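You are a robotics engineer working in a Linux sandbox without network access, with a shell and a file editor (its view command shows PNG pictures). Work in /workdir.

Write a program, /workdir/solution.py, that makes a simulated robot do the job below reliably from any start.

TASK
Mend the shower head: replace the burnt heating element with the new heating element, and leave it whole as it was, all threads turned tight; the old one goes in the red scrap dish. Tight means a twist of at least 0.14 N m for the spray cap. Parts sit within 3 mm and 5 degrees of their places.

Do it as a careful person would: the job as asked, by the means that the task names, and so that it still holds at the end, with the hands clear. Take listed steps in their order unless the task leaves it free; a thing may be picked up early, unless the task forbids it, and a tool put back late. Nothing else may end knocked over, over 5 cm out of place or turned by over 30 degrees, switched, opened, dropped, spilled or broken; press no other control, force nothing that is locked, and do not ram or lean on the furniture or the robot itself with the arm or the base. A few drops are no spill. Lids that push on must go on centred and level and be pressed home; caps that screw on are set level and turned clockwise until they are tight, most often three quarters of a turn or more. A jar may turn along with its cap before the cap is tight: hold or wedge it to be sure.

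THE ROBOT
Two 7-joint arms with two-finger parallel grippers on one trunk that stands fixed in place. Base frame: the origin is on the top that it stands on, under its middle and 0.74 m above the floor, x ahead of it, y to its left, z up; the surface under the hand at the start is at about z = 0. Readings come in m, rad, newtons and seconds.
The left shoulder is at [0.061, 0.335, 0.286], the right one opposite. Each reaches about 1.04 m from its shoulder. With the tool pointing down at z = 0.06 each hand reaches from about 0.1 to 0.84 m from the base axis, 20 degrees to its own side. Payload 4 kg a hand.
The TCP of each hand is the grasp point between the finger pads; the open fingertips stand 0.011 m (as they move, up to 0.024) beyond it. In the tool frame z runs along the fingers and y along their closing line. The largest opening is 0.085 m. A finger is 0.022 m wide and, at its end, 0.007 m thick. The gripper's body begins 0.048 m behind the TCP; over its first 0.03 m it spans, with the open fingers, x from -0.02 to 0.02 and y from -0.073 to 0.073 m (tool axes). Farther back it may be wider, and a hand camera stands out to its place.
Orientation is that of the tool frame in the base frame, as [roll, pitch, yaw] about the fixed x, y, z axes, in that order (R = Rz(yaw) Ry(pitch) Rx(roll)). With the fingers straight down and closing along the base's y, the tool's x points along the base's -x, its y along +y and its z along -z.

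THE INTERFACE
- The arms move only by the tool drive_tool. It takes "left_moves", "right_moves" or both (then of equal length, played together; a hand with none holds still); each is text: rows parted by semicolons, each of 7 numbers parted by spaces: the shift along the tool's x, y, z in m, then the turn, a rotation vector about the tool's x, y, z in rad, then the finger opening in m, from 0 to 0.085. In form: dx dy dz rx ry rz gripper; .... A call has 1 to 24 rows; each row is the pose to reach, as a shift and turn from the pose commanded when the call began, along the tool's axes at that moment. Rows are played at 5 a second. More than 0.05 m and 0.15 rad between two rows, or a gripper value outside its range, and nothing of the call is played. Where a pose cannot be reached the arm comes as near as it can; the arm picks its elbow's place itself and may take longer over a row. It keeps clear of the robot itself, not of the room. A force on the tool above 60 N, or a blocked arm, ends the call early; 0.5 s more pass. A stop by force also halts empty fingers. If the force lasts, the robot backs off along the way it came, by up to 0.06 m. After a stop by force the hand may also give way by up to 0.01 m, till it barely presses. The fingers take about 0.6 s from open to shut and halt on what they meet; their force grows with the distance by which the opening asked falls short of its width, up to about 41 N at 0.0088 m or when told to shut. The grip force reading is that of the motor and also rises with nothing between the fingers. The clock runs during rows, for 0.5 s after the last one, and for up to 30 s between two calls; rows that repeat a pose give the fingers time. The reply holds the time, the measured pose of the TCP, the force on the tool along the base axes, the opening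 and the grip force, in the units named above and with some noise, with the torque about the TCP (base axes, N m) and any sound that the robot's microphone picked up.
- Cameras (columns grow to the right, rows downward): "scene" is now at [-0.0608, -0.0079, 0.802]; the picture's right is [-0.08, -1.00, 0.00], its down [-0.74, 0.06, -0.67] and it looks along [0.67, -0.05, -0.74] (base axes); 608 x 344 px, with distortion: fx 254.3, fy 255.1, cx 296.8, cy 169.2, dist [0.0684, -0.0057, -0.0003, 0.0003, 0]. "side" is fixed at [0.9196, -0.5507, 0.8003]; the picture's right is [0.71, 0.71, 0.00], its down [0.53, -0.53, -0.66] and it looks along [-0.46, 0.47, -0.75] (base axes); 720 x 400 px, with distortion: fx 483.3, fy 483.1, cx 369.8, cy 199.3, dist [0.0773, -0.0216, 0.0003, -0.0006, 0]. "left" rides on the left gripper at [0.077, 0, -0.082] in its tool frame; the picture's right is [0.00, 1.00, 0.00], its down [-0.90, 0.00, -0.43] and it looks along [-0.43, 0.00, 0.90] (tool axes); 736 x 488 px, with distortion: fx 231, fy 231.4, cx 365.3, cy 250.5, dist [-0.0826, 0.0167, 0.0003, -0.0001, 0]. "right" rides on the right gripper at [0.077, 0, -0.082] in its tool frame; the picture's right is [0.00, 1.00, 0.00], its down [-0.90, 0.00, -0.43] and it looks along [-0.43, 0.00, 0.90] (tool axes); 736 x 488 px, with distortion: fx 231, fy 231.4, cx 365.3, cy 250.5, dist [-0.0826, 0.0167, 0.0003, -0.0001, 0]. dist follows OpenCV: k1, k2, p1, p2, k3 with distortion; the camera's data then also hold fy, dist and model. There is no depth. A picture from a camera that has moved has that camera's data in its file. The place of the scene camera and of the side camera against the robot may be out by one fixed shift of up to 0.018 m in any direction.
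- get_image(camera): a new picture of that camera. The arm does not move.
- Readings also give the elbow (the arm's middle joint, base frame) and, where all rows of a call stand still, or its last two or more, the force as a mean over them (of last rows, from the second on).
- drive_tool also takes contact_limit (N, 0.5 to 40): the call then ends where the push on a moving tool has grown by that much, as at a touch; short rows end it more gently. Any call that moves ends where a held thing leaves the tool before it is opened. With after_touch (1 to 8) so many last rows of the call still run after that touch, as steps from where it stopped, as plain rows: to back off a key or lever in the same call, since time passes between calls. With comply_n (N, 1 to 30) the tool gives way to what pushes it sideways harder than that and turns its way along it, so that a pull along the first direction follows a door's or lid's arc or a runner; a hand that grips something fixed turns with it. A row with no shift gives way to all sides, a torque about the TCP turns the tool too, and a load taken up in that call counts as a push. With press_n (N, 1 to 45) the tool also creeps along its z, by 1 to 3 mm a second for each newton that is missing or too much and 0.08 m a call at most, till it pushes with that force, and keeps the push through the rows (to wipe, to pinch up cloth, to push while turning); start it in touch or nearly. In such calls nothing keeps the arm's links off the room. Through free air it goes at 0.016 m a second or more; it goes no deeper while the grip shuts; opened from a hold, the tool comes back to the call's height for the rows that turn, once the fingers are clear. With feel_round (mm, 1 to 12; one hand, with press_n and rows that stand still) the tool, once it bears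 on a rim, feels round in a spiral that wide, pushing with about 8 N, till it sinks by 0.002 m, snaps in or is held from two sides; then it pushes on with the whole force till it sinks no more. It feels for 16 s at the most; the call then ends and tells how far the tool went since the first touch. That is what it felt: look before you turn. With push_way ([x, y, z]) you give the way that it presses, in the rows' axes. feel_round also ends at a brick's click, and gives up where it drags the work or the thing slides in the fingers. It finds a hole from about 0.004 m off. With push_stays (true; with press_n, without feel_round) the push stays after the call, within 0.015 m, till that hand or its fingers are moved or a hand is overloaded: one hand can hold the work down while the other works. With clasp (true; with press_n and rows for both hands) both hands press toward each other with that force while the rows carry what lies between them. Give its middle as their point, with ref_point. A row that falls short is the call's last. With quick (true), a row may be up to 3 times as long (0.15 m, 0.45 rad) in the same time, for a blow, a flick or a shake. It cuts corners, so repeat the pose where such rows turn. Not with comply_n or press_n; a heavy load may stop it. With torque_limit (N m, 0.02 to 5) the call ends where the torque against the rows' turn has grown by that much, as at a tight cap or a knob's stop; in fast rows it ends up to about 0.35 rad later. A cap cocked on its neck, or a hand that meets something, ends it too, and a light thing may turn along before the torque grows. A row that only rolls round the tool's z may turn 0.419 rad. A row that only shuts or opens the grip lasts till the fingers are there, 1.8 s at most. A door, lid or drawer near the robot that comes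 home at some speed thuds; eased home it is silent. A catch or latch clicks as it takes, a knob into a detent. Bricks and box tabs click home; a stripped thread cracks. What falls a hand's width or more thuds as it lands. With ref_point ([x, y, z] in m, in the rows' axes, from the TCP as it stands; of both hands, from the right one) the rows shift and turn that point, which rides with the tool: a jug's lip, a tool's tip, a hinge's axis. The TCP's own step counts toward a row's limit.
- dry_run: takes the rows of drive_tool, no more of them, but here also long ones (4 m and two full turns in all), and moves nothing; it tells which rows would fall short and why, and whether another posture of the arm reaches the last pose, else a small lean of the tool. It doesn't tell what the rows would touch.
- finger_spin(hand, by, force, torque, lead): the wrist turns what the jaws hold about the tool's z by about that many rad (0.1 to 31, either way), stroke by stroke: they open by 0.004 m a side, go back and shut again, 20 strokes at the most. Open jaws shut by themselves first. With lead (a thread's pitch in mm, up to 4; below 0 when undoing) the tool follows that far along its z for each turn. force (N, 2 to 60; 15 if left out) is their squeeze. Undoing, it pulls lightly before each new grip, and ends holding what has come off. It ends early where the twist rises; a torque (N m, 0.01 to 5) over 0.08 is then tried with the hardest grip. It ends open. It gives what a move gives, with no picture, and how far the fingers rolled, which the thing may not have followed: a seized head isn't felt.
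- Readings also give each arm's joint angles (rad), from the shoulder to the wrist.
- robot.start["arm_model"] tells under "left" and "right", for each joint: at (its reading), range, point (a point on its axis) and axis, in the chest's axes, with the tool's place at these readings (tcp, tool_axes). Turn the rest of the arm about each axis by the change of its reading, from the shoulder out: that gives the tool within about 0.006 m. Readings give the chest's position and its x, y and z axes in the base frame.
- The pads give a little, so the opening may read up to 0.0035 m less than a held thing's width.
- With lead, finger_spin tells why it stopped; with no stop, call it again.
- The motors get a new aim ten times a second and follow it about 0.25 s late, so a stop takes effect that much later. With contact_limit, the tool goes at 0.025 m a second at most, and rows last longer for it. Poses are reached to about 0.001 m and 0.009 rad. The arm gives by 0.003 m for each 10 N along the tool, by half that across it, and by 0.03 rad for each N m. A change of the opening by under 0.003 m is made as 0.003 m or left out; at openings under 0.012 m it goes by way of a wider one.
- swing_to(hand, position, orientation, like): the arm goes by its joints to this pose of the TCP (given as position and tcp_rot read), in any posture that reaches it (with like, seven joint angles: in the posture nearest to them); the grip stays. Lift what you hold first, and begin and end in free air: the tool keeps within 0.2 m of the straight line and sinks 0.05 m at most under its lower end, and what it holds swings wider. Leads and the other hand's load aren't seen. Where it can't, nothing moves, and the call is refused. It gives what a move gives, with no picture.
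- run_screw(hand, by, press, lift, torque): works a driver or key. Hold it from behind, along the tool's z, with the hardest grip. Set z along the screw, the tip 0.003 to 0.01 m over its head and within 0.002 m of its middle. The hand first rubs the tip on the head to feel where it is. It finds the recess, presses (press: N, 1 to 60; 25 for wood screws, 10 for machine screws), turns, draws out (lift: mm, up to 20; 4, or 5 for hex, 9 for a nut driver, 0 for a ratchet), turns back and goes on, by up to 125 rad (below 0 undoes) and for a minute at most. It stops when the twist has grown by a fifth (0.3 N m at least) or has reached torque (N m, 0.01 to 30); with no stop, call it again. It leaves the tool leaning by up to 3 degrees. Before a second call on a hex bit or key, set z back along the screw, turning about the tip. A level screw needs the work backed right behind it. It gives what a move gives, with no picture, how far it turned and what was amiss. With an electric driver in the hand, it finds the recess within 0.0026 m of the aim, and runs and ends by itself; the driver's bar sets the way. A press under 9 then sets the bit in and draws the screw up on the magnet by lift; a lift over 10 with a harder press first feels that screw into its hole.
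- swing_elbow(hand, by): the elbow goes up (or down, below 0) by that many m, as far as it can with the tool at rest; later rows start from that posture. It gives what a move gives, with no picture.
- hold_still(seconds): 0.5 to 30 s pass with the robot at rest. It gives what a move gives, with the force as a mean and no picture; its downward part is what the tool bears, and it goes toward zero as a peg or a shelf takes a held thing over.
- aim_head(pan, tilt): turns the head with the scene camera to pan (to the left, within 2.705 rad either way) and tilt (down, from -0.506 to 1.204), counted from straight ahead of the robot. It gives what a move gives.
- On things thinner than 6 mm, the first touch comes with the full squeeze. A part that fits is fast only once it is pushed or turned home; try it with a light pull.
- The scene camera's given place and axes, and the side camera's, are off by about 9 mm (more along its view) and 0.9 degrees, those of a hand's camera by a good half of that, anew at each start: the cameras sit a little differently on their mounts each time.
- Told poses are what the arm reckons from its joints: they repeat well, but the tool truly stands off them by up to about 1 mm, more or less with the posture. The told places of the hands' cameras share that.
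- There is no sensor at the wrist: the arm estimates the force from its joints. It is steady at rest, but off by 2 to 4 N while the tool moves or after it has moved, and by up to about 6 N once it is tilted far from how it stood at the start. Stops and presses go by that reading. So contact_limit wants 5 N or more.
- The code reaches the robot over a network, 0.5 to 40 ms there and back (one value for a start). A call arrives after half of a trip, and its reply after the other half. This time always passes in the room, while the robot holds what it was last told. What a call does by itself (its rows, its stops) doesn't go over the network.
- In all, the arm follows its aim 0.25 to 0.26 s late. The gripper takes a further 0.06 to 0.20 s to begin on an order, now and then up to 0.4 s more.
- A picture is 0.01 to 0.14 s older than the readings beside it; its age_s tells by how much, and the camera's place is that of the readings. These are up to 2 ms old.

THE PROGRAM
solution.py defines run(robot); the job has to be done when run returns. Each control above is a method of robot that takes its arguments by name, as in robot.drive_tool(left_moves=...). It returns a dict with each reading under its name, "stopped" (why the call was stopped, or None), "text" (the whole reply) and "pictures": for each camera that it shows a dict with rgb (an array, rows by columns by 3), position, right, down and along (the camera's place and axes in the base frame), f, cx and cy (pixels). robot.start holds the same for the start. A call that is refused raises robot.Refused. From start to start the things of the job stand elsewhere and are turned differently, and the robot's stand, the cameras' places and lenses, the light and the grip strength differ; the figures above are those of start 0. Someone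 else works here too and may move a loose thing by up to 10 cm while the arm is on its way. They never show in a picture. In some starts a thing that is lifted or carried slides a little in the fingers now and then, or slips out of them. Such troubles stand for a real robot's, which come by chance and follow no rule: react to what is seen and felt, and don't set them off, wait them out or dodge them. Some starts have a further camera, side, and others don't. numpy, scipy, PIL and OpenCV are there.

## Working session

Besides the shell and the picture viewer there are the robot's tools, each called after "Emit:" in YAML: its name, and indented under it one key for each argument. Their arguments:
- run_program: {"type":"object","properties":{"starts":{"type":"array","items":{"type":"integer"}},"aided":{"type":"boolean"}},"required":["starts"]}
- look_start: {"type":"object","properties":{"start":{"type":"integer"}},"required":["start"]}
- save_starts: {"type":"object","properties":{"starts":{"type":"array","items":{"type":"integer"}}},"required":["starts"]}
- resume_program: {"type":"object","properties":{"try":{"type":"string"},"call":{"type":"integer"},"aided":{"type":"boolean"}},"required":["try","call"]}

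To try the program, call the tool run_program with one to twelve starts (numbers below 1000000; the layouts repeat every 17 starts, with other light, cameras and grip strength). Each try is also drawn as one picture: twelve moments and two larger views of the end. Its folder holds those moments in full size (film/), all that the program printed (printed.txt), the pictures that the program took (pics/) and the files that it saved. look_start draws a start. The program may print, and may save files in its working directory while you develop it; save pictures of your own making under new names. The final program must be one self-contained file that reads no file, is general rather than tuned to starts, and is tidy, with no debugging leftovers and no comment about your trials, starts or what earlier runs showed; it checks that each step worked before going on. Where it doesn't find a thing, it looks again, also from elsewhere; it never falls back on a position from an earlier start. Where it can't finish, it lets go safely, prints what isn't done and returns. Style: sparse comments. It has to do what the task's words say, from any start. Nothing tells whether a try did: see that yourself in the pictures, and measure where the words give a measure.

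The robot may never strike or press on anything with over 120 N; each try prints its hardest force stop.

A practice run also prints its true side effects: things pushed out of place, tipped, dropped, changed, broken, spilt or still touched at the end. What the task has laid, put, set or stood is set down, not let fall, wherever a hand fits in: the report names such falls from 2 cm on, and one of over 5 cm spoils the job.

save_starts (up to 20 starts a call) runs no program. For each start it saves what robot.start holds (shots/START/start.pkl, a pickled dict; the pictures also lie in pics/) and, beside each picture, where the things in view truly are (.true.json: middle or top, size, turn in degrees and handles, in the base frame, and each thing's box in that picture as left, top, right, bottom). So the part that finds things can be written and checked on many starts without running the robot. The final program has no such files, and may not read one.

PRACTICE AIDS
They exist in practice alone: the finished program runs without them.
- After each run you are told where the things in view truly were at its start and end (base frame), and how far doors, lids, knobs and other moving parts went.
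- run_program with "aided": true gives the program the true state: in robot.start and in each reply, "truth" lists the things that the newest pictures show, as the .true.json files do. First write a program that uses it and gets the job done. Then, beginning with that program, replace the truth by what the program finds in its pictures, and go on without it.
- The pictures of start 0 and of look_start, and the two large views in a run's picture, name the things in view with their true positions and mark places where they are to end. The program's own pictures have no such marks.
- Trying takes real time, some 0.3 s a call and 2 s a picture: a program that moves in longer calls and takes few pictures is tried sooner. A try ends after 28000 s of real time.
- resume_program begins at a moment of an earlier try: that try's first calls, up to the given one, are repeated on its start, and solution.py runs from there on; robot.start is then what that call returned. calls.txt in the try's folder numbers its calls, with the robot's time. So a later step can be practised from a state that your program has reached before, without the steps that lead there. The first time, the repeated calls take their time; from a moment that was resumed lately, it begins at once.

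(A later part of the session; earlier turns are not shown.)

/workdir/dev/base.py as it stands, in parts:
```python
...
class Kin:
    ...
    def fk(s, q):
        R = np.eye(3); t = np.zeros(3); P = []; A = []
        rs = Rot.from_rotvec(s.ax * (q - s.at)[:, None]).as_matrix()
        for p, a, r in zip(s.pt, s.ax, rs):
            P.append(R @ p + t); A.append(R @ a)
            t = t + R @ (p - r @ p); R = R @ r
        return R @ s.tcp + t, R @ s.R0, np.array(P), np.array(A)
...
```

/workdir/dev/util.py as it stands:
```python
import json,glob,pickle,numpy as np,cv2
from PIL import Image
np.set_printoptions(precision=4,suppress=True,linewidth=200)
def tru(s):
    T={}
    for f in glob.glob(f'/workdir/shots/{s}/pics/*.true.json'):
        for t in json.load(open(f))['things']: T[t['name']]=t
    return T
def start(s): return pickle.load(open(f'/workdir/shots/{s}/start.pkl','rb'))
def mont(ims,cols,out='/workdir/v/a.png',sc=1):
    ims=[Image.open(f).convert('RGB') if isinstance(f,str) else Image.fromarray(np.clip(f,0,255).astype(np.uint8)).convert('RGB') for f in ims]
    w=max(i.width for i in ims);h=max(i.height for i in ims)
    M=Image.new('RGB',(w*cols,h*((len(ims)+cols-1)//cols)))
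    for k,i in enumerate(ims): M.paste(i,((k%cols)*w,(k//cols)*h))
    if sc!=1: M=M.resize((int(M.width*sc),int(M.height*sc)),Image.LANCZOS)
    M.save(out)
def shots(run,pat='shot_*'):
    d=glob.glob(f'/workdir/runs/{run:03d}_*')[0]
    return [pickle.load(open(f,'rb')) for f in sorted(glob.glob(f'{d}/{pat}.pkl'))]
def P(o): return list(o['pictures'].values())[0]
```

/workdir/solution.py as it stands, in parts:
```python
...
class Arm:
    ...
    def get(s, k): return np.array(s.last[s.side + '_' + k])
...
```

View /workdir/v/a.png

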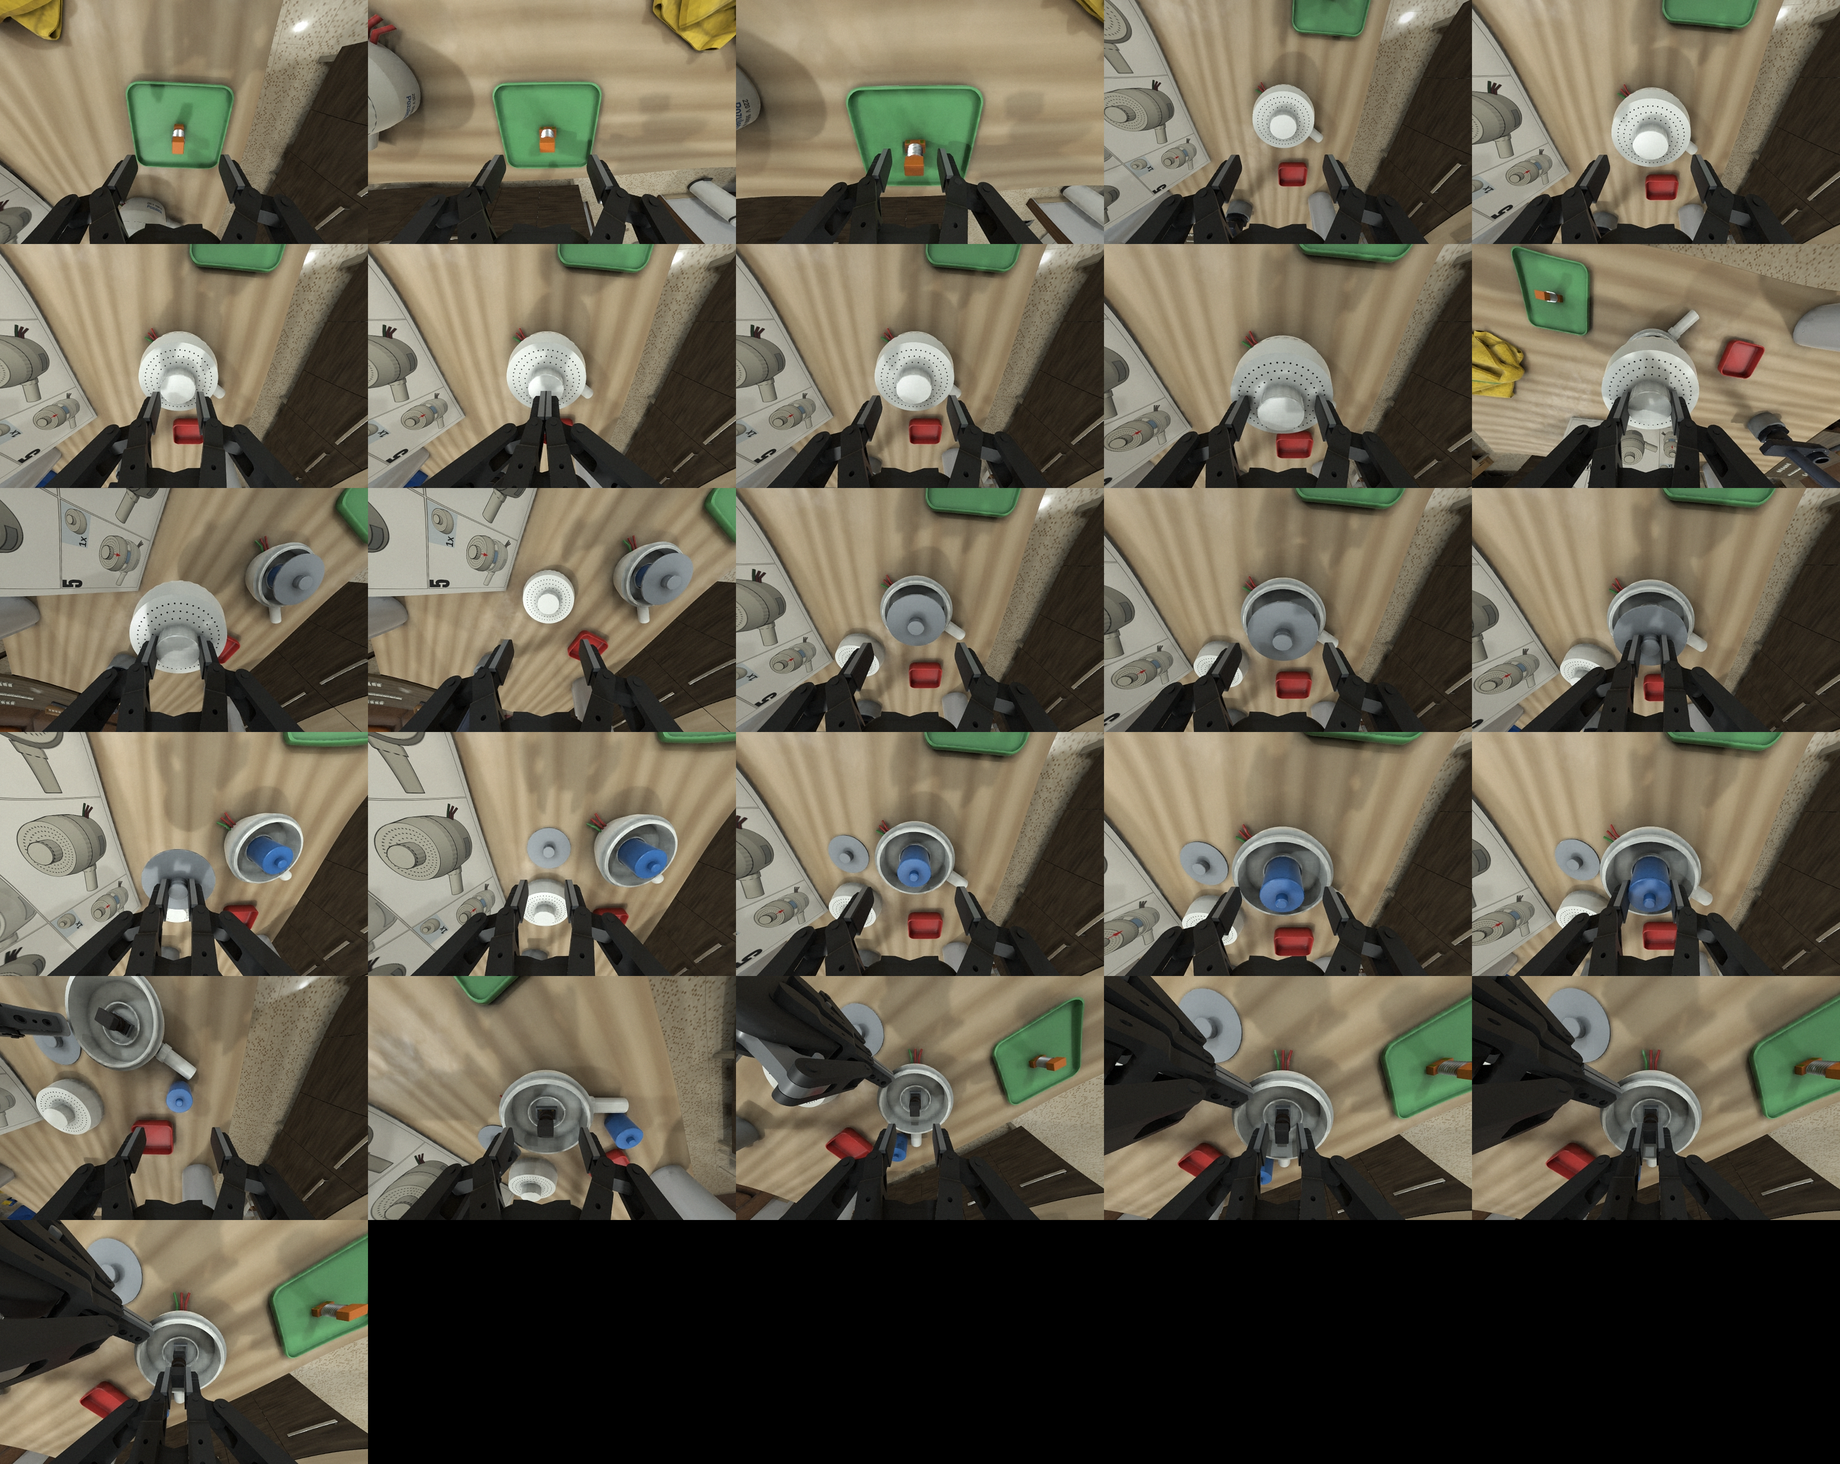

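```bash
cd /workdir/dev; grep -h -B1 -A1 swing_to ../runs/012_start16/calls.txt | cut -c1-260 | head -40; python3 -c "
from util import *
exec(open('base.py').read())
for side in ('left','right'):
    K=Kin(start(16),side)
    x,R,P_,A=K.fk(np.zeros(7));print(side,x,R,P_,A,K.lim,sep='\n')
for s in range(34):
    S=start(s);print(s,S['left_joint angles'],S['right_joint angles'])
"; cat ../runs/020_start16/printed.txt | cut -c1-220 | tail -30
```

```text
1 7.3 s swing_to
2 15.0 s swing_to
3 16.1 s drive_tool
--
108 157.2 s drive_tool
109 161.2 s swing_to
110 164.7 s swing_to
111 166.8 s drive_tool
left
[0.06   0.3287 1.3305]
[[-1. -0. -0.]
 [ 0. -1. -0.]
 [-0. -0.  1.]]
[[0.0602 0.3301 0.1575]
 [0.0601 0.3354 0.2858]
 [0.0602 0.3418 0.4962]
 [0.0602 0.3354 0.7066]
 [0.0601 0.3291 0.915 ]
 [0.0601 0.3289 1.0209]
 [0.0601 0.3288 1.1884]]
[[ 0.      0.     -1.    ]
 [ 0.0002  1.      0.    ]
 [ 0.0001  0.      1.    ]
 [ 0.0001  1.     -0.    ]
 [ 0.     -0.      1.    ]
 [ 0.0001  1.     -0.    ]
 [-0.     -0.      1.    ]]
[[-3.0543  3.0543]
 [-2.1991  2.1991]
 [-3.0543  3.0543]
 [ 0.0349  2.5307]
 [-3.0543  3.0543]
 [-2.042   2.042 ]
 [-3.0543  3.0543]]
right
[ 0.0601 -0.3287  1.3305]
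[[-1.     -0.0002 -0.    ]
 [ 0.0002 -1.     -0.    ]
 [-0.     -0.      1.    ]]
[[ 0.06   -0.3299  0.1575]
 [ 0.06   -0.3352  0.2858]
 [ 0.0601 -0.3417  0.4962]
 [ 0.06   -0.3353  0.7066]
 [ 0.06   -0.329   0.915 ]
 [ 0.06   -0.3288  1.021 ]
 [ 0.0601 -0.3287  1.1884]]
[[ 0.      0.      1.    ]
 [ 0.0002  1.      0.    ]
 [-0.0001  0.0001 -1.    ]
 [ 0.0002  1.      0.0001]
 [-0.     -0.     -1.    ]
 [ 0.0002  1.      0.    ]
 [ 0.      0.     -1.    ]]
[[-3.0543  3.0543]
 [-2.1991  2.1991]
 [-3.0543  3.0543]
 [ 0.0349  2.5307]
 [-3.0543  3.0543]
 [-2.042   2.042 ]
 [-3.0543  3.0543]]
0 [0.25, 0.37, -0.415, 1.377, 0.148, 1.424, 2.48] [-0.853, 0.648, -1.567, 1.602, 0.649, 1.543, 2.41]
1 [0.087, 0.257, 0.592, 1.765, -0.154, 1.168, -2.592] [0.843, 0.415, 0.003, 1.419, -0.002, 1.306, 2.302]
2 [-0.202, 0.267, -0.726, 1.646, 0.185, 1.299, 2.585] [0.742, 0.503, 1.208, 1.517, -0.471, 1.445, -2.66]
3 [-0.037, 0.276, -0.593, 1.532, 0.155, 1.381, 2.571] [-0.342, 0.48, -0.864, 1.522, 0.372, 1.311, 2.581]
4 [0.813, 0.524, 0.227, 0.977, -0.113, 1.653, 2.517] [0.702, 0.347, 1.155, 1.648, -0.325, 1.36, -2.641]
5 [-0.283, 0.29, -0.803, 1.731, 0.22, 1.215, 2.564] [0.01, 0.379, -0.621, 1.627, 0.232, 1.215, 2.459]
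6 [0.391, 0.421, -0.337, 1.162, 0.136, 1.58, 2.442] [-0.684, 0.562, -1.206, 1.459, 0.524, 1.475, 2.623]
7 [-0.129, 0.506, 0.646, 1.391, -0.304, 1.344, -2.36] [0.822, 0.374, -0.003, 1.297, 0.0, 1.468, 2.318]
8 [0.471, 0.435, -0.246, 1.127, 0.103, 1.59, 2.449] [0.81, 0.347, 1.316, 1.618, -0.34, 1.442, -2.604]
9 [0.419, 0.417, -0.291, 1.162, 0.117, 1.578, 2.456] [1.944, -0.656, 1.318, 1.716, 0.63, 1.602, 2.477]
10 [0.901, 0.639, 0.286, 0.78, -0.171, 1.74, 2.445] [-0.588, 0.387, 0.185, 1.471, -0.072, 1.288, -2.361]
11 [0.468, 0.424, -0.232, 1.143, 0.096, 1.583, 2.463] [2.114, -0.773, 1.386, 1.794, 0.756, 1.534, 2.309]
12 [0.372, 0.649, -0.351, 0.977, 0.209, 1.546, 2.48] [1.986, -0.696, 1.325, 1.749, 0.672, 1.587, 2.423]
13 [-0.223, 0.257, -0.723, 1.681, 0.178, 1.271, 2.606] [0.759, 0.599, 1.257, 1.642, -0.583, 1.337, -2.553]
14 [-0.463, 0.323, -1.101, 1.557, 0.29, 1.44, 2.485] [0.668, 0.503, 1.04, 1.639, -0.452, 1.262, -2.681]
15 [0.18, 0.204, 0.721, 1.714, -0.141, 1.276, -2.569] [0.874, 0.41, 0.03, 1.227, -0.012, 1.504, 2.295]
16 [0.646, 0.604, -0.244, 0.85, 0.138, 1.7, 2.311] [0.291, 0.37, 0.871, 1.59, -0.29, 1.316, -2.52]
17 [0.342, 0.393, -0.351, 1.25, 0.133, 1.522, 2.468] [-0.728, 0.646, -1.463, 1.564, 0.641, 1.511, 2.389]
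18 [-0.283, 0.459, 0.456, 1.417, -0.202, 1.312, -2.395] [0.768, 0.374, -0.028, 1.534, 0.01, 1.236, 2.342]
19 [-0.106, 0.232, -0.572, 1.672, 0.131, 1.274, 2.649] [-0.686, 0.543, -1.107, 1.475, 0.485, 1.419, 2.71]
20 [-0.056, 0.278, -0.606, 1.574, 0.161, 1.339, 2.573] [-0.215, 0.237, -0.723, 1.581, 0.159, 1.382, 2.618]
21 [0.803, 0.572, 0.14, 0.888, -0.075, 1.684, 2.447] [0.422, 0.283, 1.031, 1.705, -0.251, 1.297, -2.482]
22 [0.028, 0.239, -0.466, 1.56, 0.11, 1.367, 2.635] [-0.384, 0.271, -0.977, 1.478, 0.225, 1.51, 2.553]
23 [0.333, 0.644, -0.4, 1.012, 0.236, 1.527, 2.471] [-0.812, 0.703, -1.55, 1.656, 0.707, 1.491, 2.342]
24 [0.304, 0.218, 0.82, 1.518, -0.159, 1.473, -2.621] [0.874, 0.44, 0.005, 1.297, -0.003, 1.403, 2.272]
25 [0.766, 0.579, 0.047, 0.874, -0.026, 1.688, 2.412] [1.967, -0.684, 1.309, 1.731, 0.658, 1.609, 2.442]
26 [0.241, 0.628, -0.522, 1.037, 0.297, 1.543, 2.454] [0.44, 0.403, 1.119, 1.497, -0.361, 1.466, -2.457]
27 [0.56, 0.761, -0.204, 0.805, 0.14, 1.588, 2.436] [0.042, 0.258, 0.649, 1.684, -0.162, 1.253, -2.498]
28 [0.396, 0.703, -0.396, 0.969, 0.251, 1.511, 2.421] [2.0, -0.707, 1.339, 1.768, 0.684, 1.567, 2.407]
29 [0.565, 0.431, -0.089, 1.124, 0.037, 1.59, 2.496] [0.487, 0.469, 1.012, 1.569, -0.407, 1.328, -2.566]
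30 [-0.197, 0.375, -0.834, 1.67, 0.293, 1.227, 2.436] [0.665, 0.501, 1.035, 1.641, -0.449, 1.26, -2.684]
31 [-0.379, 0.312, -1.011, 1.531, 0.265, 1.443, 2.498] [-0.435, 0.436, -0.614, 1.599, 0.265, 1.192, 2.908]
32 [0.024, 0.517, 0.745, 1.349, -0.346, 1.407, -2.433] [0.894, 0.482, 0.0, 1.347, 0.0, 1.312, 2.248]
33 [0.836, 0.628, 0.133, 0.791, -0.079, 1.726, 2.403] [-0.278, 0.414, 0.44, 1.499, -0.18, 1.271, -2.405]
2 1 [-0.06 -0.07 -0.18 -0.02] [(-18.0, 136.0), (-23.0, 136.0), (-28.0, 136.0), (-33.0, 136.0)] 0.1186
2 -1 [-0.05 -0.09 -0.22 -0.03] [(-28.0, 136.0), (-23.0, 136.0), (-18.0, 136.0), (-13.0, 136.0)] 0.1188
8 -1 [-0.14 -0.09] [(-8.0, 136.0), (-3.0, 136.0)] 0.1188
14 -1 [-0.24 -0.11 -0.12] [(-2.0, 140.0), (-2.0, 146.0), (-2.0, 151.0)] 0.1189
20 1 [ 0.01  0.07  0.16 -0.05  0.14  0.08] [(-2.0, 146.0), (-2.0, 141.0), (-2.0, 136.0), (-2.0, 131.0), (-2.0, 127.0), (-4.0, 124.0)] 0.1177
2 -1 [ 0.1  -0.27] [(1.0, 123.0), (6.0, 123.0)] 0.1182
8 -1 [-0.21 -0.14] [(11.0, 123.0), (16.0, 123.0)] 0.1181
14 -1 [-0.38 -0.34] [(21.0, 124.0), (26.0, 124.0)] 0.1179
20 -1 [-0.31 -0.25] [(26.0, 129.0), (27.0, 133.0)] 0.1178
30 1 [0.18 0.16 0.3  0.56 0.38 0.38] [(27.0, 129.0), (26.0, 125.0), (24.0, 122.0), (19.0, 122.0), (14.0, 122.0), (9.0, 122.0)] 0.1157
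8 -1 [-0.25 -0.2 ] [(13.0, 122.0), (18.0, 122.0)] 0.1161
14 -1 [-0.32 -0.38] [(23.0, 122.0), (28.0, 122.0)] 0.1159
20 -1 [-0.3  -0.26] [(29.0, 126.0), (29.0, 131.0)] 0.116
26 -1 [-0.2  -0.14] [(29.0, 137.0), (29.0, 142.0)] 0.1157
45 1 [0.01 0.07 0.17 0.14 0.53 0.63] [(29.0, 138.0), (29.0, 133.0), (29.0, 127.0), (29.0, 122.0), (25.0, 122.0), (19.0, 123.0)] 0.1155
20 -1 [-0.18 -0.32] [(21.0, 124.0), (23.0, 127.0)] 0.1159
30 -1 [-0.36 -0.18] [(23.0, 133.0), (23.0, 137.0)] 0.1159
45 -1 [-0.04 -0.04 -0.25 -0.12] [(23.0, 143.0), (23.0, 148.0), (23.0, 153.0), (23.0, 158.0)] 0.116
 t 487.0 p [ 0.4475 -0.2008  0.1158] az 2.091 F [-0.5  0.8  2. ] T [-0.04  0.17  0.11] w 0.0432 gf 47.2 j7 1.408 stop stopped in row 15 (right hand): the torque grew by the amount asked; the commanded pose is now the mea
(24.0, 135.0)
```

```bash
cd /workdir/dev; python3 -c "
from util import *
mont([start(s)['pictures']['side']['rgb'] for s in (15,10,1,2)],2)
"
```

```text
(no output)
```

View /workdir/v/a.png

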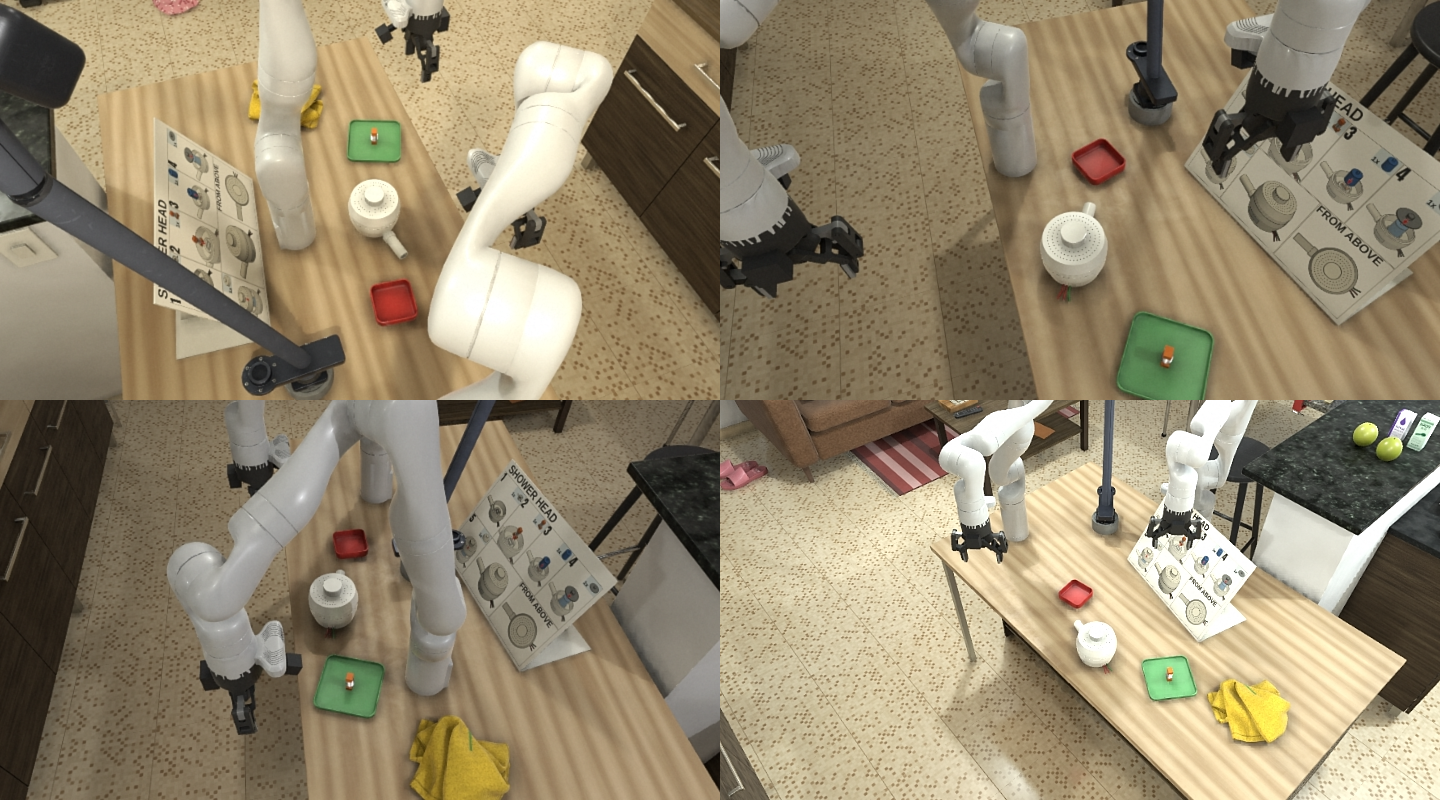

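```bash
mkdir -p /workdir/dev/src; cd /workdir/dev/src
cat > a_geom.py <<'EOF'
"""Replaces the burnt heating element of a shower head with two arms."""
from itertools import product

import cv2
import numpy as np
from scipy import ndimage
from scipy.optimize import least_squares
from scipy.sparse.csgraph import dijkstra
from scipy.spatial.distance import cdist
from scipy.spatial.transform import Rotation

PI = np.pi
UP = np.array([0.0, 0.0, 1.0])
norm = np.linalg.norm


class Trouble(Exception):
    """A step did not work."""


def wrap(angle, period=2 * PI):
    return (angle + period / 2) % period - period / 2


def around(count):
    return np.arange(count) * 2 * PI / count


def heading(angle):
    return np.stack([np.cos(angle), np.sin(angle), np.zeros_like(angle, float)], -1)


def azimuth(vector):
    return np.arctan2(vector[..., 1], vector[..., 0])


def at_height(point, z):
    return np.array([point[0], point[1], z])


def turn(vector):
    return Rotation.from_rotvec(vector).as_matrix()


def turn_vector(rotation):
    return Rotation.from_matrix(rotation).as_rotvec()


def downward(yaw, lean=0.0, toward=0.0):
    """Fingers down, camera side at `yaw`, the wrist leaning to the azimuth `toward`."""
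    level = np.column_stack([heading(yaw), heading(yaw - PI / 2), -UP])
    return turn(lean * heading(toward + PI / 2)) @ level


EOF
cat > b_chain.py <<'EOF'
class Chain:
    """Kinematics of one arm, for many postures at once."""

    def __init__(self, start, side):
        model = start['arm_model'][side]
        chest, origin = np.array(start['chest axes']), np.array(start['chest position'])
        self.at, self.limits = np.array(model['at']), np.array(model['range'])
        self.points = model['point'] @ chest + origin
        self.axes = model['axis'] @ chest
        self.tcp = model['tcp'] @ chest + origin
        self.tool = turn(turn_vector((model['tool_axes'] @ chest).T))
        tcp, self.straight, points, axes = (v[0] for v in self.forward(np.zeros((1, 7))))
        self.shoulder = at_height(points[0], points[1, 2])
        self.signs = np.sign(axes.sum(1))
        self.lengths = np.diff([*points[1::2, 2], tcp[2]])
        self.offsets = np.diff(points[[0, 2, 5], 1])

    def forward(self, joints):
        rotation, shift = np.tile(np.eye(3), (len(joints), 1, 1)), 0
        points, axes = [], []
        for point, axis, angle in zip(self.points, self.axes, (joints - self.at).T):
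            points.append(rotation @ point + shift)
            axes.append(rotation @ axis)
            rotation = rotation @ turn(np.outer(angle, axis))
            shift = points[-1] - rotation @ point
        return rotation @ self.tcp + shift, rotation @ self.tool, np.stack(points, 1), np.stack(axes, 1)

    def inverse(self, position, rotation, swivel):
        """Elbow-up postures with the upper arm rolled by `swivel`; NaN where there is none."""
        (upper, fore, hand), (side, back) = self.lengths, self.offsets
        wrist = position - hand * rotation[:, :, 2] - self.shoulder
        cos, sin = np.cos(swivel), np.sin(swivel)
        rest = (wrist ** 2).sum(1) - upper ** 2 - fore ** 2 - side ** 2 - back ** 2 - 2 * side * back * cos
        bend = rest / (2 * fore * np.hypot(upper, side * sin))
        elbow = np.arccos(bend.clip(-1, 1)) + np.arctan2(side * sin, upper)
        out = fore * np.sin(elbow)
        across = side + out * sin + back * cos
        ahead = np.sqrt(((wrist[:, :2] ** 2).sum(1) - across ** 2).clip(0))
        pitch = np.arctan2(ahead, wrist[:, 2]) - np.arctan2(out * cos - back * sin, upper + fore * np.cos(elbow))
        first = np.column_stack([azimuth(wrist) - np.arctan2(across, ahead), pitch, swivel])
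        forearm = Rotation.from_euler('ZYZ', first).as_matrix() @ turn(np.outer(elbow, [0, 1, 0]))
        m = forearm.transpose(0, 2, 1) @ rotation @ self.straight.T
        last = [azimuth(m[:, :, 2]), np.arccos(m[:, 2, 2].clip(-1, 1)), np.arctan2(m[:, 2, 1], -m[:, 2, 0])]
        joints = wrap(np.column_stack([first, elbow, *last]) * self.signs)
        joints[(abs(bend) > 1) | (ahead == 0)] = np.nan
        return joints

    def slack(self, joints):
        """Angle to the nearest joint limit, stretched elbow or straight wrist."""
        free = np.minimum(joints - self.limits[:, 0], self.limits[:, 1] - joints).min(1)
        return np.nan_to_num(np.min([free, joints[:, 3] - 0.3, joints[:, 5] - 0.2], 0), nan=-1)

    def spheres(self, joints, on_tool):
        """Centres and radii of spheres that cover the arm, from its post to the tool."""
        tcp, rotation, points, axes = self.forward(joints)
        shoulder, elbow, wrist = points[:, 1], points[:, 3], points[:, 5]
        links = [(np.broadcast_to(at_height(self.shoulder, z), tcp.shape), 0.05) for z in (0.03, 0.08, 0.13, 0.18, 0.23)]
        links += [(shoulder + k * axes[:, 1], 0.052) for k in (-0.026, 0.026)]
        links += [(shoulder + k * (elbow - shoulder), 0.055) for k in np.linspace(0.15, 0.85, 6)]
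        links += [(elbow + k * axes[:, 3], 0.052) for k in (-0.026, 0.026)]
        links += [(elbow + k * (wrist - elbow), 0.05) for k in (0.2, 0.4, 0.6, 0.8)]
        links += [(wrist + k * axes[:, 5], 0.043) for k in (-0.02, 0.02)]
        hand = tcp[:, None] + on_tool[:, :3] @ rotation.transpose(0, 2, 1)
        centres = np.concatenate([np.stack([c for c, _ in links], 1), hand], 1)
        return centres, np.r_[[r for _, r in links], on_tool[:, 3]]


POST, UPPER_ARM, HAND = 7, 13, 21  # ends of the first two groups of spheres, start of the hand's


def fingertip(opening):
    return np.interp(opening, [0, 0.044, 0.07, 0.085], [0.0245, 0.022, 0.017, 0.011])


def hand_spheres(opening):
    spheres = [(0, 0, z, 0.044) for z in (-0.26, -0.22, -0.18, -0.14, -0.1)]
    spheres += [(0.085, y, -0.097, 0.022) for y in (-0.04, -0.013, 0.013, 0.04)] + [(0.05, 0, -0.135, 0.03)]
    for side in (-1, 1):
        spheres += [(0, side * (0.03 + 0.28 * opening), -0.06, 0.024),
                    (0, side * (0.016 + 0.5 * opening), fingertip(opening) - 0.052, 0.02),
                    (0, side * (0.003 + 0.5 * opening), fingertip(opening) - 0.028, 0.012),
                    (0, side * (0.002 + 0.5 * opening), fingertip(opening) - 0.009, 0.011)]
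    return np.array(spheres)


EOF
cd ..; cat > t2.py <<'EOF'
from util import *
exec(open('src/a_geom.py').read()+open('src/b_chain.py').read())
import time
for side in ('left','right'):
    C=Chain(start(3),side);print(C.signs,C.lengths,C.offsets,C.shoulder)
    rng=np.random.default_rng(0)
    q=rng.uniform([-2,0.3,-1,0.4,-2,0.3,-3],[2,1.2,1,2.4,2,2,3],(1000,7))
    t=time.time();p,R,_,_=C.forward(q);t1=time.time();q2=C.inverse(p,R,q[:,2]*C.signs[2]);print(t1-t,time.time()-t1,np.nanmax(abs(q-q2),0),np.isnan(q2).sum())
EOF
python3 t2.py
```

```text
[-1.  1.  1.  1.  1.  1.  1.] [0.4208 0.3143 0.3095] [ 0.0118 -0.0129] [0.06   0.33   0.2858]
0.0015053749084472656 0.0017330646514892578 [0.0013 0.0009 0.     0.0024 0.0042 0.001  0.0047] 0
[ 1.  1. -1.  1. -1.  1. -1.] [0.4208 0.3143 0.3095] [-0.0118  0.0129] [ 0.0602 -0.33    0.2858]
0.0013539791107177734 0.0015339851379394531 [0.0015 0.0008 0.     0.0023 0.0061 0.0013 0.0054] 0
```

```bash
cd /workdir/dev/src
python3 - <<'EOF'
s=open('b_chain.py').read()
a=s.index('def hand_spheres')
s=s[:a]+'''def hand_spheres(opening):
    """Spheres in the tool frame; the last four are the fingers."""
    spheres = [(0, 0, z, 0.044) for z in (-0.26, -0.22, -0.18, -0.14, -0.1)]
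    spheres += [(0.085, y, -0.097, 0.022) for y in (-0.04, -0.013, 0.013, 0.04)] + [(0.05, 0, -0.135, 0.03)]
    half, tip = opening / 2, fingertip(opening)
    jaw = [(0.03 + 0.56 * half, -0.06, 0.024), (0.016 + half, tip - 0.052, 0.02),
           (0.003 + half, tip - 0.028, 0.012), (0.002 + half, tip - 0.009, 0.011)]
    return np.array(spheres + [(0, side * y, z, r) for y, z, r in jaw for side in (-1, 1)])


'''
s=s.replace('''    def slack(self''','''    def rolled(self, joints, step, count):
        """The postures that the drive passes while it turns the tool about the vertical."""
        path = [joints]
        for _ in range(count):
            tcp, _, points, axes = (v[0] for v in self.forward(path[-1][None]))
            jacobian = np.hstack([np.cross(axes, tcp - points), axes]).T
            path.append(path[-1] + np.linalg.pinv(jacobian)[:, 5] * step)
        return np.array(path)

    def slack(self''')
open('b_chain.py','w').write(s)
EOF
cat > c_view.py <<'EOF'
class View:
    """A picture with the pose of its camera."""

    def __init__(self, picture):
        self.rgb = picture['rgb']
        self.told = np.array(picture['position']), turn(turn_vector(np.column_stack([picture[k] for k in ('right', 'down', 'along')])))
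        self.position, self.axes = self.told
        self.focal = np.array([picture['f'], picture.get('fy', picture['f'])])
        self.centre = np.array([picture['cx'], picture['cy']])
        self.dist = picture.get('dist', [0] * 5)
        self.size = np.array(self.rgb.shape[1::-1])

    def mount(self, error):
        """Corrects the told pose by a shift and a turn in the camera's own axes."""
        position, axes = self.told
        self.position, self.axes = position + axes @ error[:3], axes @ turn(error[3:])
        return self

    def project(self, points):
        """Pixels of points, and whether they lie in the picture."""
        local = (points - self.position) @ self.axes
        depth = np.maximum(local[..., 2], 1e-3)
        x, y = (local[..., 0] / depth).clip(-3, 3), (local[..., 1] / depth).clip(-3, 3)
        k1, k2, p1, p2, k3 = self.dist
        r2 = x * x + y * y
        gain = 1 + r2 * (k1 + r2 * (k2 + r2 * k3)) + 2 * p1 * y + 2 * p2 * x
        pixels = np.stack([x * gain + p2 * r2, y * gain + p1 * r2], -1) * self.focal + self.centre
        inside = (depth > 0.01) & (r2 < 6) & (pixels >= 0).all(-1) & (pixels <= self.size - 1).all(-1)
        return pixels, inside


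EOF
cat > d_space.py <<'EOF'
class Space:
    def distance(self, points, ignore):
        return points[..., 2] - 0.48


EOF
cat > e_arm.py <<'EOF'
class Rig:
    """The robot with its latest readings."""

    def __init__(self, robot):
        self.robot, self.reading, self.heard = robot, dict(robot.start), ''
        self.space = Space()
        head = np.array(robot.start['pictures']['scene']['position'])
        self.mast = np.linspace(0.05 * UP, head, 16), np.r_[0.07, 0.06, [0.04] * 13, 0.1]
        self.arms = [Arm(self, side) for side in ('left', 'right')]
        self.arms[0].partner, self.arms[1].partner = self.arms[::-1]

    def call(self, control, **arguments):
        reply = getattr(self.robot, control)(**arguments)
        self.reading.update(reply)
        self.heard += ''.join(line for line in reply['text'].splitlines() if line.startswith('heard'))
        return reply


class Pose:
    def __init__(self, position, rotation, cost=0.0, swivel=0.0):
        self.position, self.rotation, self.cost, self.swivel = position, rotation, cost, swivel

    def raised(self, rise):
        return Pose(self.position + rise * UP, self.rotation, self.cost, self.swivel)


class Arm:
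    SWIVELS = (0.0, -0.45, 0.45, -0.9, 0.9)
    MARGIN = 0.018

    def __init__(self, rig, side):
        self.rig, self.side, self.chain = rig, side, Chain(rig.robot.start, side)
        self.partner = None
        self.opening = 0.085
        self.load = np.zeros((0, 4))
        self.mount = np.zeros(6)
        self.random = np.random.default_rng(0)

    def read(self, name):
        return np.array(self.rig.reading[f'{self.side}_{name}'], float)

    position = property(lambda self: self.read('position'))
    rotation = property(lambda self: Rotation.from_euler('xyz', self.read('tcp_rot')).as_matrix())
    joints = property(lambda self: self.read('joint angles'))
    width = property(lambda self: float(self.read('grip_width')))

    def look(self):
        return View(self.rig.call('get_image', camera=self.side)['pictures'][self.side]).mount(self.mount)

    def drive(self, rows, **options):
        text = '; '.join(' '.join(f'{v:.5f}' for v in [*row, self.opening]) for row in rows)
        return self.rig.call('drive_tool', **{f'{self.side}_moves': text}, **options)

    def move(self, position, rotation=None, step=0.03, spin=0.14, **options):
        """Goes straight to a pose; tells whether it was stopped on the way."""
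        rotation = self.rotation if rotation is None else rotation
        for _ in range(4):
            way = np.r_[(position - self.position) @ self.rotation, turn_vector(self.rotation.T @ rotation)]
            count = int(max(norm(way[:3]) / step, norm(way[3:]) / spin)) + 1
            reply = self.drive([way * (k + 1) / count for k in range(min(count, 24))], **options)
            if reply['stopped'] or count <= 24:
                break
        return bool(reply['stopped'])

    def settle(self, position, rotation):
        for _ in range(4):
            self.move(position, rotation, step=0.02)
            if norm(position - self.position) < 0.0003 and norm(turn_vector(self.rotation.T @ rotation)) < 0.004:
                return
        if norm(position - self.position) > 0.003:
            raise Trouble(f'the {self.side} hand does not reach its place')

    def grip(self, opening):
        self.opening = opening
        self.drive(np.zeros((2, 6)))
        return self.width

    def posture(self, pose):
        return self.chain.inverse(pose.position[None], pose.rotation[None], np.array([pose.swivel]))[0]

    def spheres(self, joints=None, opening=None):
        joints = self.joints if joints is None else joints
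        on_tool = np.r_[hand_spheres(self.width if opening is None else opening), self.load]
        return self.chain.spheres(np.atleast_2d(joints), on_tool)

    def clearance(self, joints, opening=None, touch=(), beside=None):
        """Least gap for each posture. Fingers and load may meet the things in `touch`."""
        centres, radii = self.spheres(joints, opening)
        tips = len(radii) - 4 - len(self.load)
        others, bulk = self.partner.spheres() if beside is None else beside
        others, bulk = np.r_[others[0], self.rig.mast[0]], np.r_[bulk, self.rig.mast[1]]
        moving = centres[:, POST:]
        own = norm(centres[:, HAND:, None] - centres[:, None, :UPPER_ARM], axis=3) - radii[:UPPER_ARM]
        gaps = [self.rig.space.distance(centres[:, UPPER_ARM:tips], ()) - radii[UPPER_ARM:tips],
                self.rig.space.distance(centres[:, tips:], touch) - radii[tips:],
                (cdist(moving.reshape(-1, 3), others) - bulk).min(1).reshape(len(moving), -1) - radii[POST:],
                own.min(2) - radii[HAND:]]
        return np.hstack(gaps).min(1)

    def rank(self, poses, rises=(0.0,), **surroundings):
        """Those of the poses that the arm can take at all rises, the most comfortable first."""
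        poses = [Pose(p.position, p.rotation, p.cost + 0.3 * abs(s), s) for p in poses for s in self.SWIVELS]
        for rise in rises:
            if not poses:
                break
            position, rotation, swivel = (np.array(v) for v in zip(*[(p.position, p.rotation, p.swivel) for p in poses]))
            joints = self.chain.inverse(position + rise * UP, rotation, swivel)
            slack = self.chain.slack(joints)
            keep = np.flatnonzero(slack > 0.04)
            gaps = self.clearance(joints[keep], **surroundings) if len(keep) else []
            for k, gap in zip(keep, gaps):
                travel = 0.03 * abs(joints[k] - self.joints).max()
                poses[k].cost += (2 * max(0.3 - slack[k], 0) + 25 * max(0.04 - gap, 0) + travel) / len(rises)
            poses = [poses[k] for k, gap in zip(keep, gaps) if gap > 0.003]
        return sorted(poses, key=lambda pose: pose.cost)

    def choose(self, poses, rises=(0.0,), **surroundings):
        ranked = self.rank(poses, rises, **surroundings)
        if not ranked:
            raise Trouble(f'the {self.side} hand has no room to get there')
        return ranked[0]

    def route(self, goal):
        """Postures between here and the goal that straight joint moves join without collision."""
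        ends = np.array([self.joints, self.posture(goal)])
        position, rotation, _, _ = self.chain.forward(ends)
        share = self.random.uniform(-0.3, 1.3, (500, 1)).clip(0, 1)
        spread = self.random.uniform(0, 1, (500, 1))
        between = ends[0] + share * (ends[1] - ends[0])
        places = position[0] + share * (position[1] - position[0]) + spread * self.random.uniform([-0.2, -0.2, 0], [0.2, 0.2, 0.45], (500, 3))
        turns = turn(spread ** 2 * self.random.normal(0, [0, 0, 1.5], (500, 3))) @ self.chain.forward(between)[1]
        stops = self.chain.inverse(places, turns, between[:, 2] * self.chain.signs[2])
        stops = stops[self.chain.slack(stops) > 0.08]
        nodes = np.r_[ends, stops]
        gaps = self.clearance(nodes)
        nodes = np.r_[ends, stops[gaps[2:] > self.MARGIN][:120]]
        tcp = self.chain.forward(nodes)[0]
        cost = cdist(tcp, tcp) + 0.06 * cdist(nodes, nodes) + 0.03
        free = set()
        for _ in range(700):
            previous = dijkstra(cost, indices=1, return_predecessors=True)[1]
            if previous[0] < 0:
                break
            path = [0]
            while path[-1] != 1:
                path.append(previous[path[-1]])
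            for a, b in set(zip(path, path[1:])) - free:
                line = np.linspace(nodes[a], nodes[b], int(cost[a, b] / 0.012) + 2)
                need = np.minimum((gaps[:2] - 0.002 + 0.06 * cdist(line, ends)).min(1), self.MARGIN)
                if (self.clearance(line) < need).any():
                    cost[a, b] = cost[b, a] = np.inf
                    break
                free.add((a, b))
            else:
                return nodes[path[1:]]
        raise Trouble(f'the {self.side} arm finds no free way')

    def swing(self, joints, pose=None, splits=3):
        position, rotation = (pose.position, pose.rotation) if pose else (v[0] for v in self.chain.forward(joints[None])[:2])
        try:
            reply = self.rig.call('swing_to', hand=self.side, position=position.tolist(), like=joints.tolist(),
                                  orientation=Rotation.from_matrix(rotation).as_euler('xyz').tolist())
        except self.rig.robot.Refused:
            if not splits:
                raise Trouble(f'the {self.side} arm cannot swing there') from None
            self.swing((self.joints + joints) / 2, None, splits - 1)
            return self.swing(joints, pose, splits - 1)
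        if reply['stopped']:
            raise Trouble(f'the {self.side} arm was stopped on its way')

    def go(self, pose):
        *stops, last = self.route(pose)
        for joints in stops:
            self.swing(joints)
        self.swing(last, pose)

    def rest_pose(self, outward=1.2):
        angle = outward * np.sign(self.chain.shoulder[1])
        return Pose(at_height(self.chain.shoulder, 0.6) + 0.33 * heading(angle), downward(angle, 0.3, angle + PI))

    def rise(self):
        """Up and in from the start pose, before anything is known about the room."""
        out = at_height(self.position - self.chain.shoulder, 0)
        self.move(at_height(self.position, max(self.position[2], 0.38)), step=0.045)
        self.move(at_height(self.chain.shoulder + out * min(1, 0.42 / norm(out)), 0.52), step=0.045)


EOF
cat > ../dbg.py <<'EOF'


# ---- development harness ----
import pickle as _pk, time as _tm, traceback as _tb
np.set_printoptions(precision=4, suppress=True, linewidth=200)
_LOG = []
_call = Rig.call
_T = [_tm.process_time()]
def _logged(self, control, **a):
    cpu = _tm.process_time() - _T[0]
    try:
        r = _call(self, control, **a)
    except self.robot.Refused as e:
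        print('REFUSED', control, a, e); raise
    _T[0] = _tm.process_time()
    who = [f.name for f in _tb.extract_stack()[:-1] if 'solution' in f.filename and f.name not in ('run', '_run', 'drive', '<module>')]
    e = dict(self.reading); e.update(control=control, args=a, who=who, cpu=cpu, pictures=r.get('pictures'), mounts=[x.mount.copy() for x in self.arms])
    e.pop('arm_model', None)
    _LOG.append(e)
    for l in r['text'].split('\n'):
        if l and control != 'get_image' and not l.startswith(('left_', 'right_', 'chest', 'head pan', 'time_s')) and 'joints allow' not in l and 'changed by as much' not in l:
            print('   >', len(_LOG), '/'.join(who[-3:]), l[:200])
    return r
Rig.call = _logged
_run = run
def run(robot):
    try:
        _run(robot)
    finally:
        _pk.dump((dict(robot.start), _LOG), open('log.pkl', 'wb'))
        print('calls', len(_LOG), 'pics', sum(bool(e['pictures']) for e in _LOG), 'time', _LOG[-1]['time_s'], 'cpu %.1f' % sum(e['cpu'] for e in _LOG))
EOF
cat > ../s1.py <<'EOF'
def run(robot):
    rig = Rig(robot)
    T = {t['name']: t for t in robot.start['truth']}
    for a in rig.arms: a.rise()
    for a in sorted(rig.arms, key=lambda a: -abs(a.position[1])):
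        p = a.rest_pose(); t = rig.reading['time_s']; q = a.joints
        a.go(p); print(a.side, q, a.joints - a.posture(p), rig.reading['time_s'] - t)
    for pan in (-0.8, 0.8, 0):
        r = rig.call('aim_head', pan=pan, tilt=1.0)
        if not r['pictures']: rig.call('get_image', camera='scene')
    c = np.array(T['spray cap']['centre'])
    a = min(rig.arms, key=lambda a: abs(norm((c - a.chain.shoulder)[:2]) - 0.46))
    for n in ('spray cap', 'small green tray', 'red scrap dish'):
        c = np.array(T[n]['centre']); out = azimuth(c - a.chain.shoulder)
        ps = [Pose(at_height(c, 0.53) - b * heading(out), downward(out, l, out + PI), 5 * abs(b) + abs(l - .45)) for b in np.arange(-.2, .4, .05) for l in (0, .45, .8)]
        p = a.choose(ps); t = rig.reading['time_s']; a.go(p); print(n, p.position, a.joints - a.posture(p), rig.reading['time_s'] - t); a.look()
EOF
cd ..; cat src/[a-e]_*.py s1.py dbg.py > ../solution.py
```

```text
(no output)
```

Emit:
run_program:
  starts: [0,11,10,15]
  aided: true

```text
start 0: the program crashed; ended at 33 s after 14 calls; force stops 0; side effects: none; picture: runs/021_start0/film.png
truly, at the start (base frame, m): shower body middle [0.615, -0.154, 0.033], turned 38.0 degrees; new heating element middle [0.841, -0.154, 0.026], turned 24.0 degrees; spray cap middle [0.633, -0.14, 0.084], turned 38.0 degrees; shower scrap top [0.431, -0.183, 0.004], turned 6.0 degrees; shower leaflet middle [0.665, 0.151, 0.133], turned -11.0 degrees; red scrap dish middle [0.431, -0.183, 0.013], turned 6.0 degrees
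truly, at the end (base frame, m): shower body middle [0.615, -0.154, 0.033], turned 38.0 degrees; new heating element middle [0.841, -0.154, 0.026], turned 24.0 degrees; spray cap middle [0.633, -0.14, 0.084], turned 38.0 degrees; shower scrap top [0.431, -0.183, 0.004], turned 6.0 degrees
right [-0.471  0.356 -0.967  0.857  0.33   2.053  2.834] [ 0.0429 -0.0073  0.044   0.0084 -0.0015 -0.0078  0.003 ] 8.8
left [ 0.52   0.342 -0.016  0.745  0.007  2.053  2.611] [ 0.0721 -0.0004  0.066  -0.0033  0.0036  0.0053 -0.0013] 8.200000000000001
spray cap [ 0.633 -0.14   0.53 ] [-0.0136 -0.0002 -0.035   0.0047  0.022  -0.0052 -0.011 ] 4.5000000000000036
calls 14 pics 4 time 32.7 cpu 0.1
Traceback (most recent call last):
  File "solution.py", line 414, in run
    _run(robot)
    ~~~~^^^^^^^
  File "solution.py", line 384, in run
    c = np.array(T[n]['centre']); out = azimuth(c - a.chain.shoulder)
                 ~^^^
KeyError: 'small green tray'

start 11: the program crashed; ended at 32 s after 14 calls; force stops 0; side effects: none; picture: runs/021_start11/film.png
truly, at the start (base frame, m): shower body middle [0.636, -0.151, 0.033], turned -29.0 degrees; new heating element middle [0.855, -0.295, 0.026], turned 15.0 degrees; spray cap middle [0.656, -0.162, 0.084], turned -29.0 degrees; shower scrap top [0.442, -0.223, 0.004], turned -21.0 degrees; red scrap dish middle [0.442, -0.223, 0.013], turned -21.0 degrees; shower leaflet middle [0.669, 0.138, 0.133], turned -17.0 degrees
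truly, at the end (base frame, m): shower body middle [0.636, -0.151, 0.033], turned -29.0 degrees; new heating element middle [0.855, -0.295, 0.026], turned 15.0 degrees; spray cap middle [0.656, -0.162, 0.084], turned -29.0 degrees; shower scrap top [0.442, -0.223, 0.004], turned -21.0 degrees
right [ 2.302 -0.363  1.778  0.974  0.401  2.053  2.826] [ 0.2728 -0.0085  0.25    0.0092  0.0205 -0.0027 -0.0158] 9.5
left [ 0.597  0.344 -0.01   0.742  0.005  2.056  2.536] [ 0.0839  0.0035  0.079  -0.0057  0.0035  0.0078 -0.0023] 8.000000000000002
spray cap [ 0.656 -0.162  0.53 ] [-0.0052  0.0022 -0.031  -0.0007  0.027   0.0005 -0.0118] 3.900000000000002
calls 14 pics 4 time 32.1 cpu 0.1
Traceback (most recent call last):
  File "solution.py", line 414, in run
    _run(robot)
    ~~~~^^^^^^^
  File "solution.py", line 384, in run
    c = np.array(T[n]['centre']); out = azimuth(c - a.chain.shoulder)
                 ~^^^
KeyError: 'small green tray'

start 10: the program crashed; ended at 33 s after 16 calls; force stops 0; side effects: none; picture: runs/021_start10/film.png
truly, at the start (base frame, m): shower body middle [0.318, -0.266, 0.033], turned -31.0 degrees; new heating element middle [0.558, -0.183, 0.026], turned -34.0 degrees; spray cap middle [0.338, -0.278, 0.084], turned -31.0 degrees; shower scrap top [0.124, -0.164, 0.004], turned 18.0 degrees; shower leaflet middle [0.356, 0.159, 0.133], turned 16.0 degrees; small green tray middle [0.558, -0.183, 0.006], turned -34.0 degrees
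truly, at the end (base frame, m): shower body middle [0.318, -0.266, 0.033], turned -31.0 degrees; new heating element middle [0.558, -0.183, 0.026], turned -34.0 degrees; spray cap middle [0.338, -0.278, 0.084], turned -31.0 degrees; shower scrap top [0.124, -0.164, 0.004], turned 18.0 degrees; guava middle [0.511, 0.736, 0.395], turned -90.0 degrees
right [-0.719  0.344 -0.01   0.744  0.005  2.053 -2.431] [ 0.0287 -0.0006  0.024   0.0013  0.0036 -0.0013 -0.004 ] 7.700000000000001
left [0.787 0.344 0.002 0.742 0.    2.056 2.354] [ 0.1039 -0.0016  0.096   0.0025  0.0046 -0.0014 -0.0045] 7.399999999999999
spray cap [ 0.338 -0.278  0.53 ] [-0.0024 -0.0004 -0.003  -0.0007  0.0014  0.0004  0.003 ] 4.100000000000001
small green tray [ 0.558 -0.183  0.53 ] [-0.0382  0.0052 -0.061  -0.0073  0.0253  0.0054 -0.0128] 2.1000000000000014
calls 16 pics 5 time 32.6 cpu 0.1
Traceback (most recent call last):
  File "solution.py", line 414, in run
    _run(robot)
    ~~~~^^^^^^^
  File "solution.py", line 384, in run
    c = np.array(T[n]['centre']); out = azimuth(c - a.chain.shoulder)
                 ~^^^
KeyError: 'red scrap dish'

start 15: the program ran to its end; ended at 39 s after 18 calls; force stops 0; side effects: none; picture: runs/021_start15/film.png
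truly, at the start (base frame, m): shower body middle [0.25, 0.281, 0.033], turned 103.0 degrees; new heating element middle [0.328, 0.535, 0.026], turned 69.0 degrees; spray cap middle [0.245, 0.303, 0.084], turned 103.0 degrees; shower scrap top [0.212, 0.086, 0.004], turned 83.0 degrees; small green tray middle [0.328, 0.535, 0.006], turned 69.0 degrees; red scrap dish middle [0.212, 0.086, 0.013], turned 83.0 degrees
truly, at the end (base frame, m): shower body middle [0.25, 0.281, 0.033], turned 103.0 degrees; new heating element middle [0.328, 0.535, 0.026], turned 69.0 degrees; spray cap middle [0.245, 0.303, 0.084], turned 103.0 degrees; shower scrap top [0.212, 0.086, 0.004], turned 83.0 degrees
left [ 0.08   0.241  0.752  0.937 -0.182  2.021 -2.564] [ 0.0668 -0.0015  0.066   0.0009 -0.0014  0.001   0.0029] 7.999999999999999
right [ 0.855  0.346 -0.003  0.74   0.002  2.056  2.285] [ 0.0979 -0.0016  0.089   0.001   0.0066  0.0031 -0.0041] 7.300000000000001
spray cap [0.231 0.255 0.53 ] [-0.0192  0.001  -0.049  -0.0021  0.0322 -0.0014 -0.0121] 7.700000000000003
small green tray [0.2836 0.3917 0.53  ] [-0.0173  0.0039 -0.051  -0.0034  0.0418  0.002  -0.0163] 2.1999999999999957
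red scrap dish [0.212 0.086 0.53 ] [-0.084  -0.0005 -0.091   0.003   0.0087 -0.003  -0.0086] 2.6000000000000014
calls 18 pics 6 time 38.9 cpu 0.1
```

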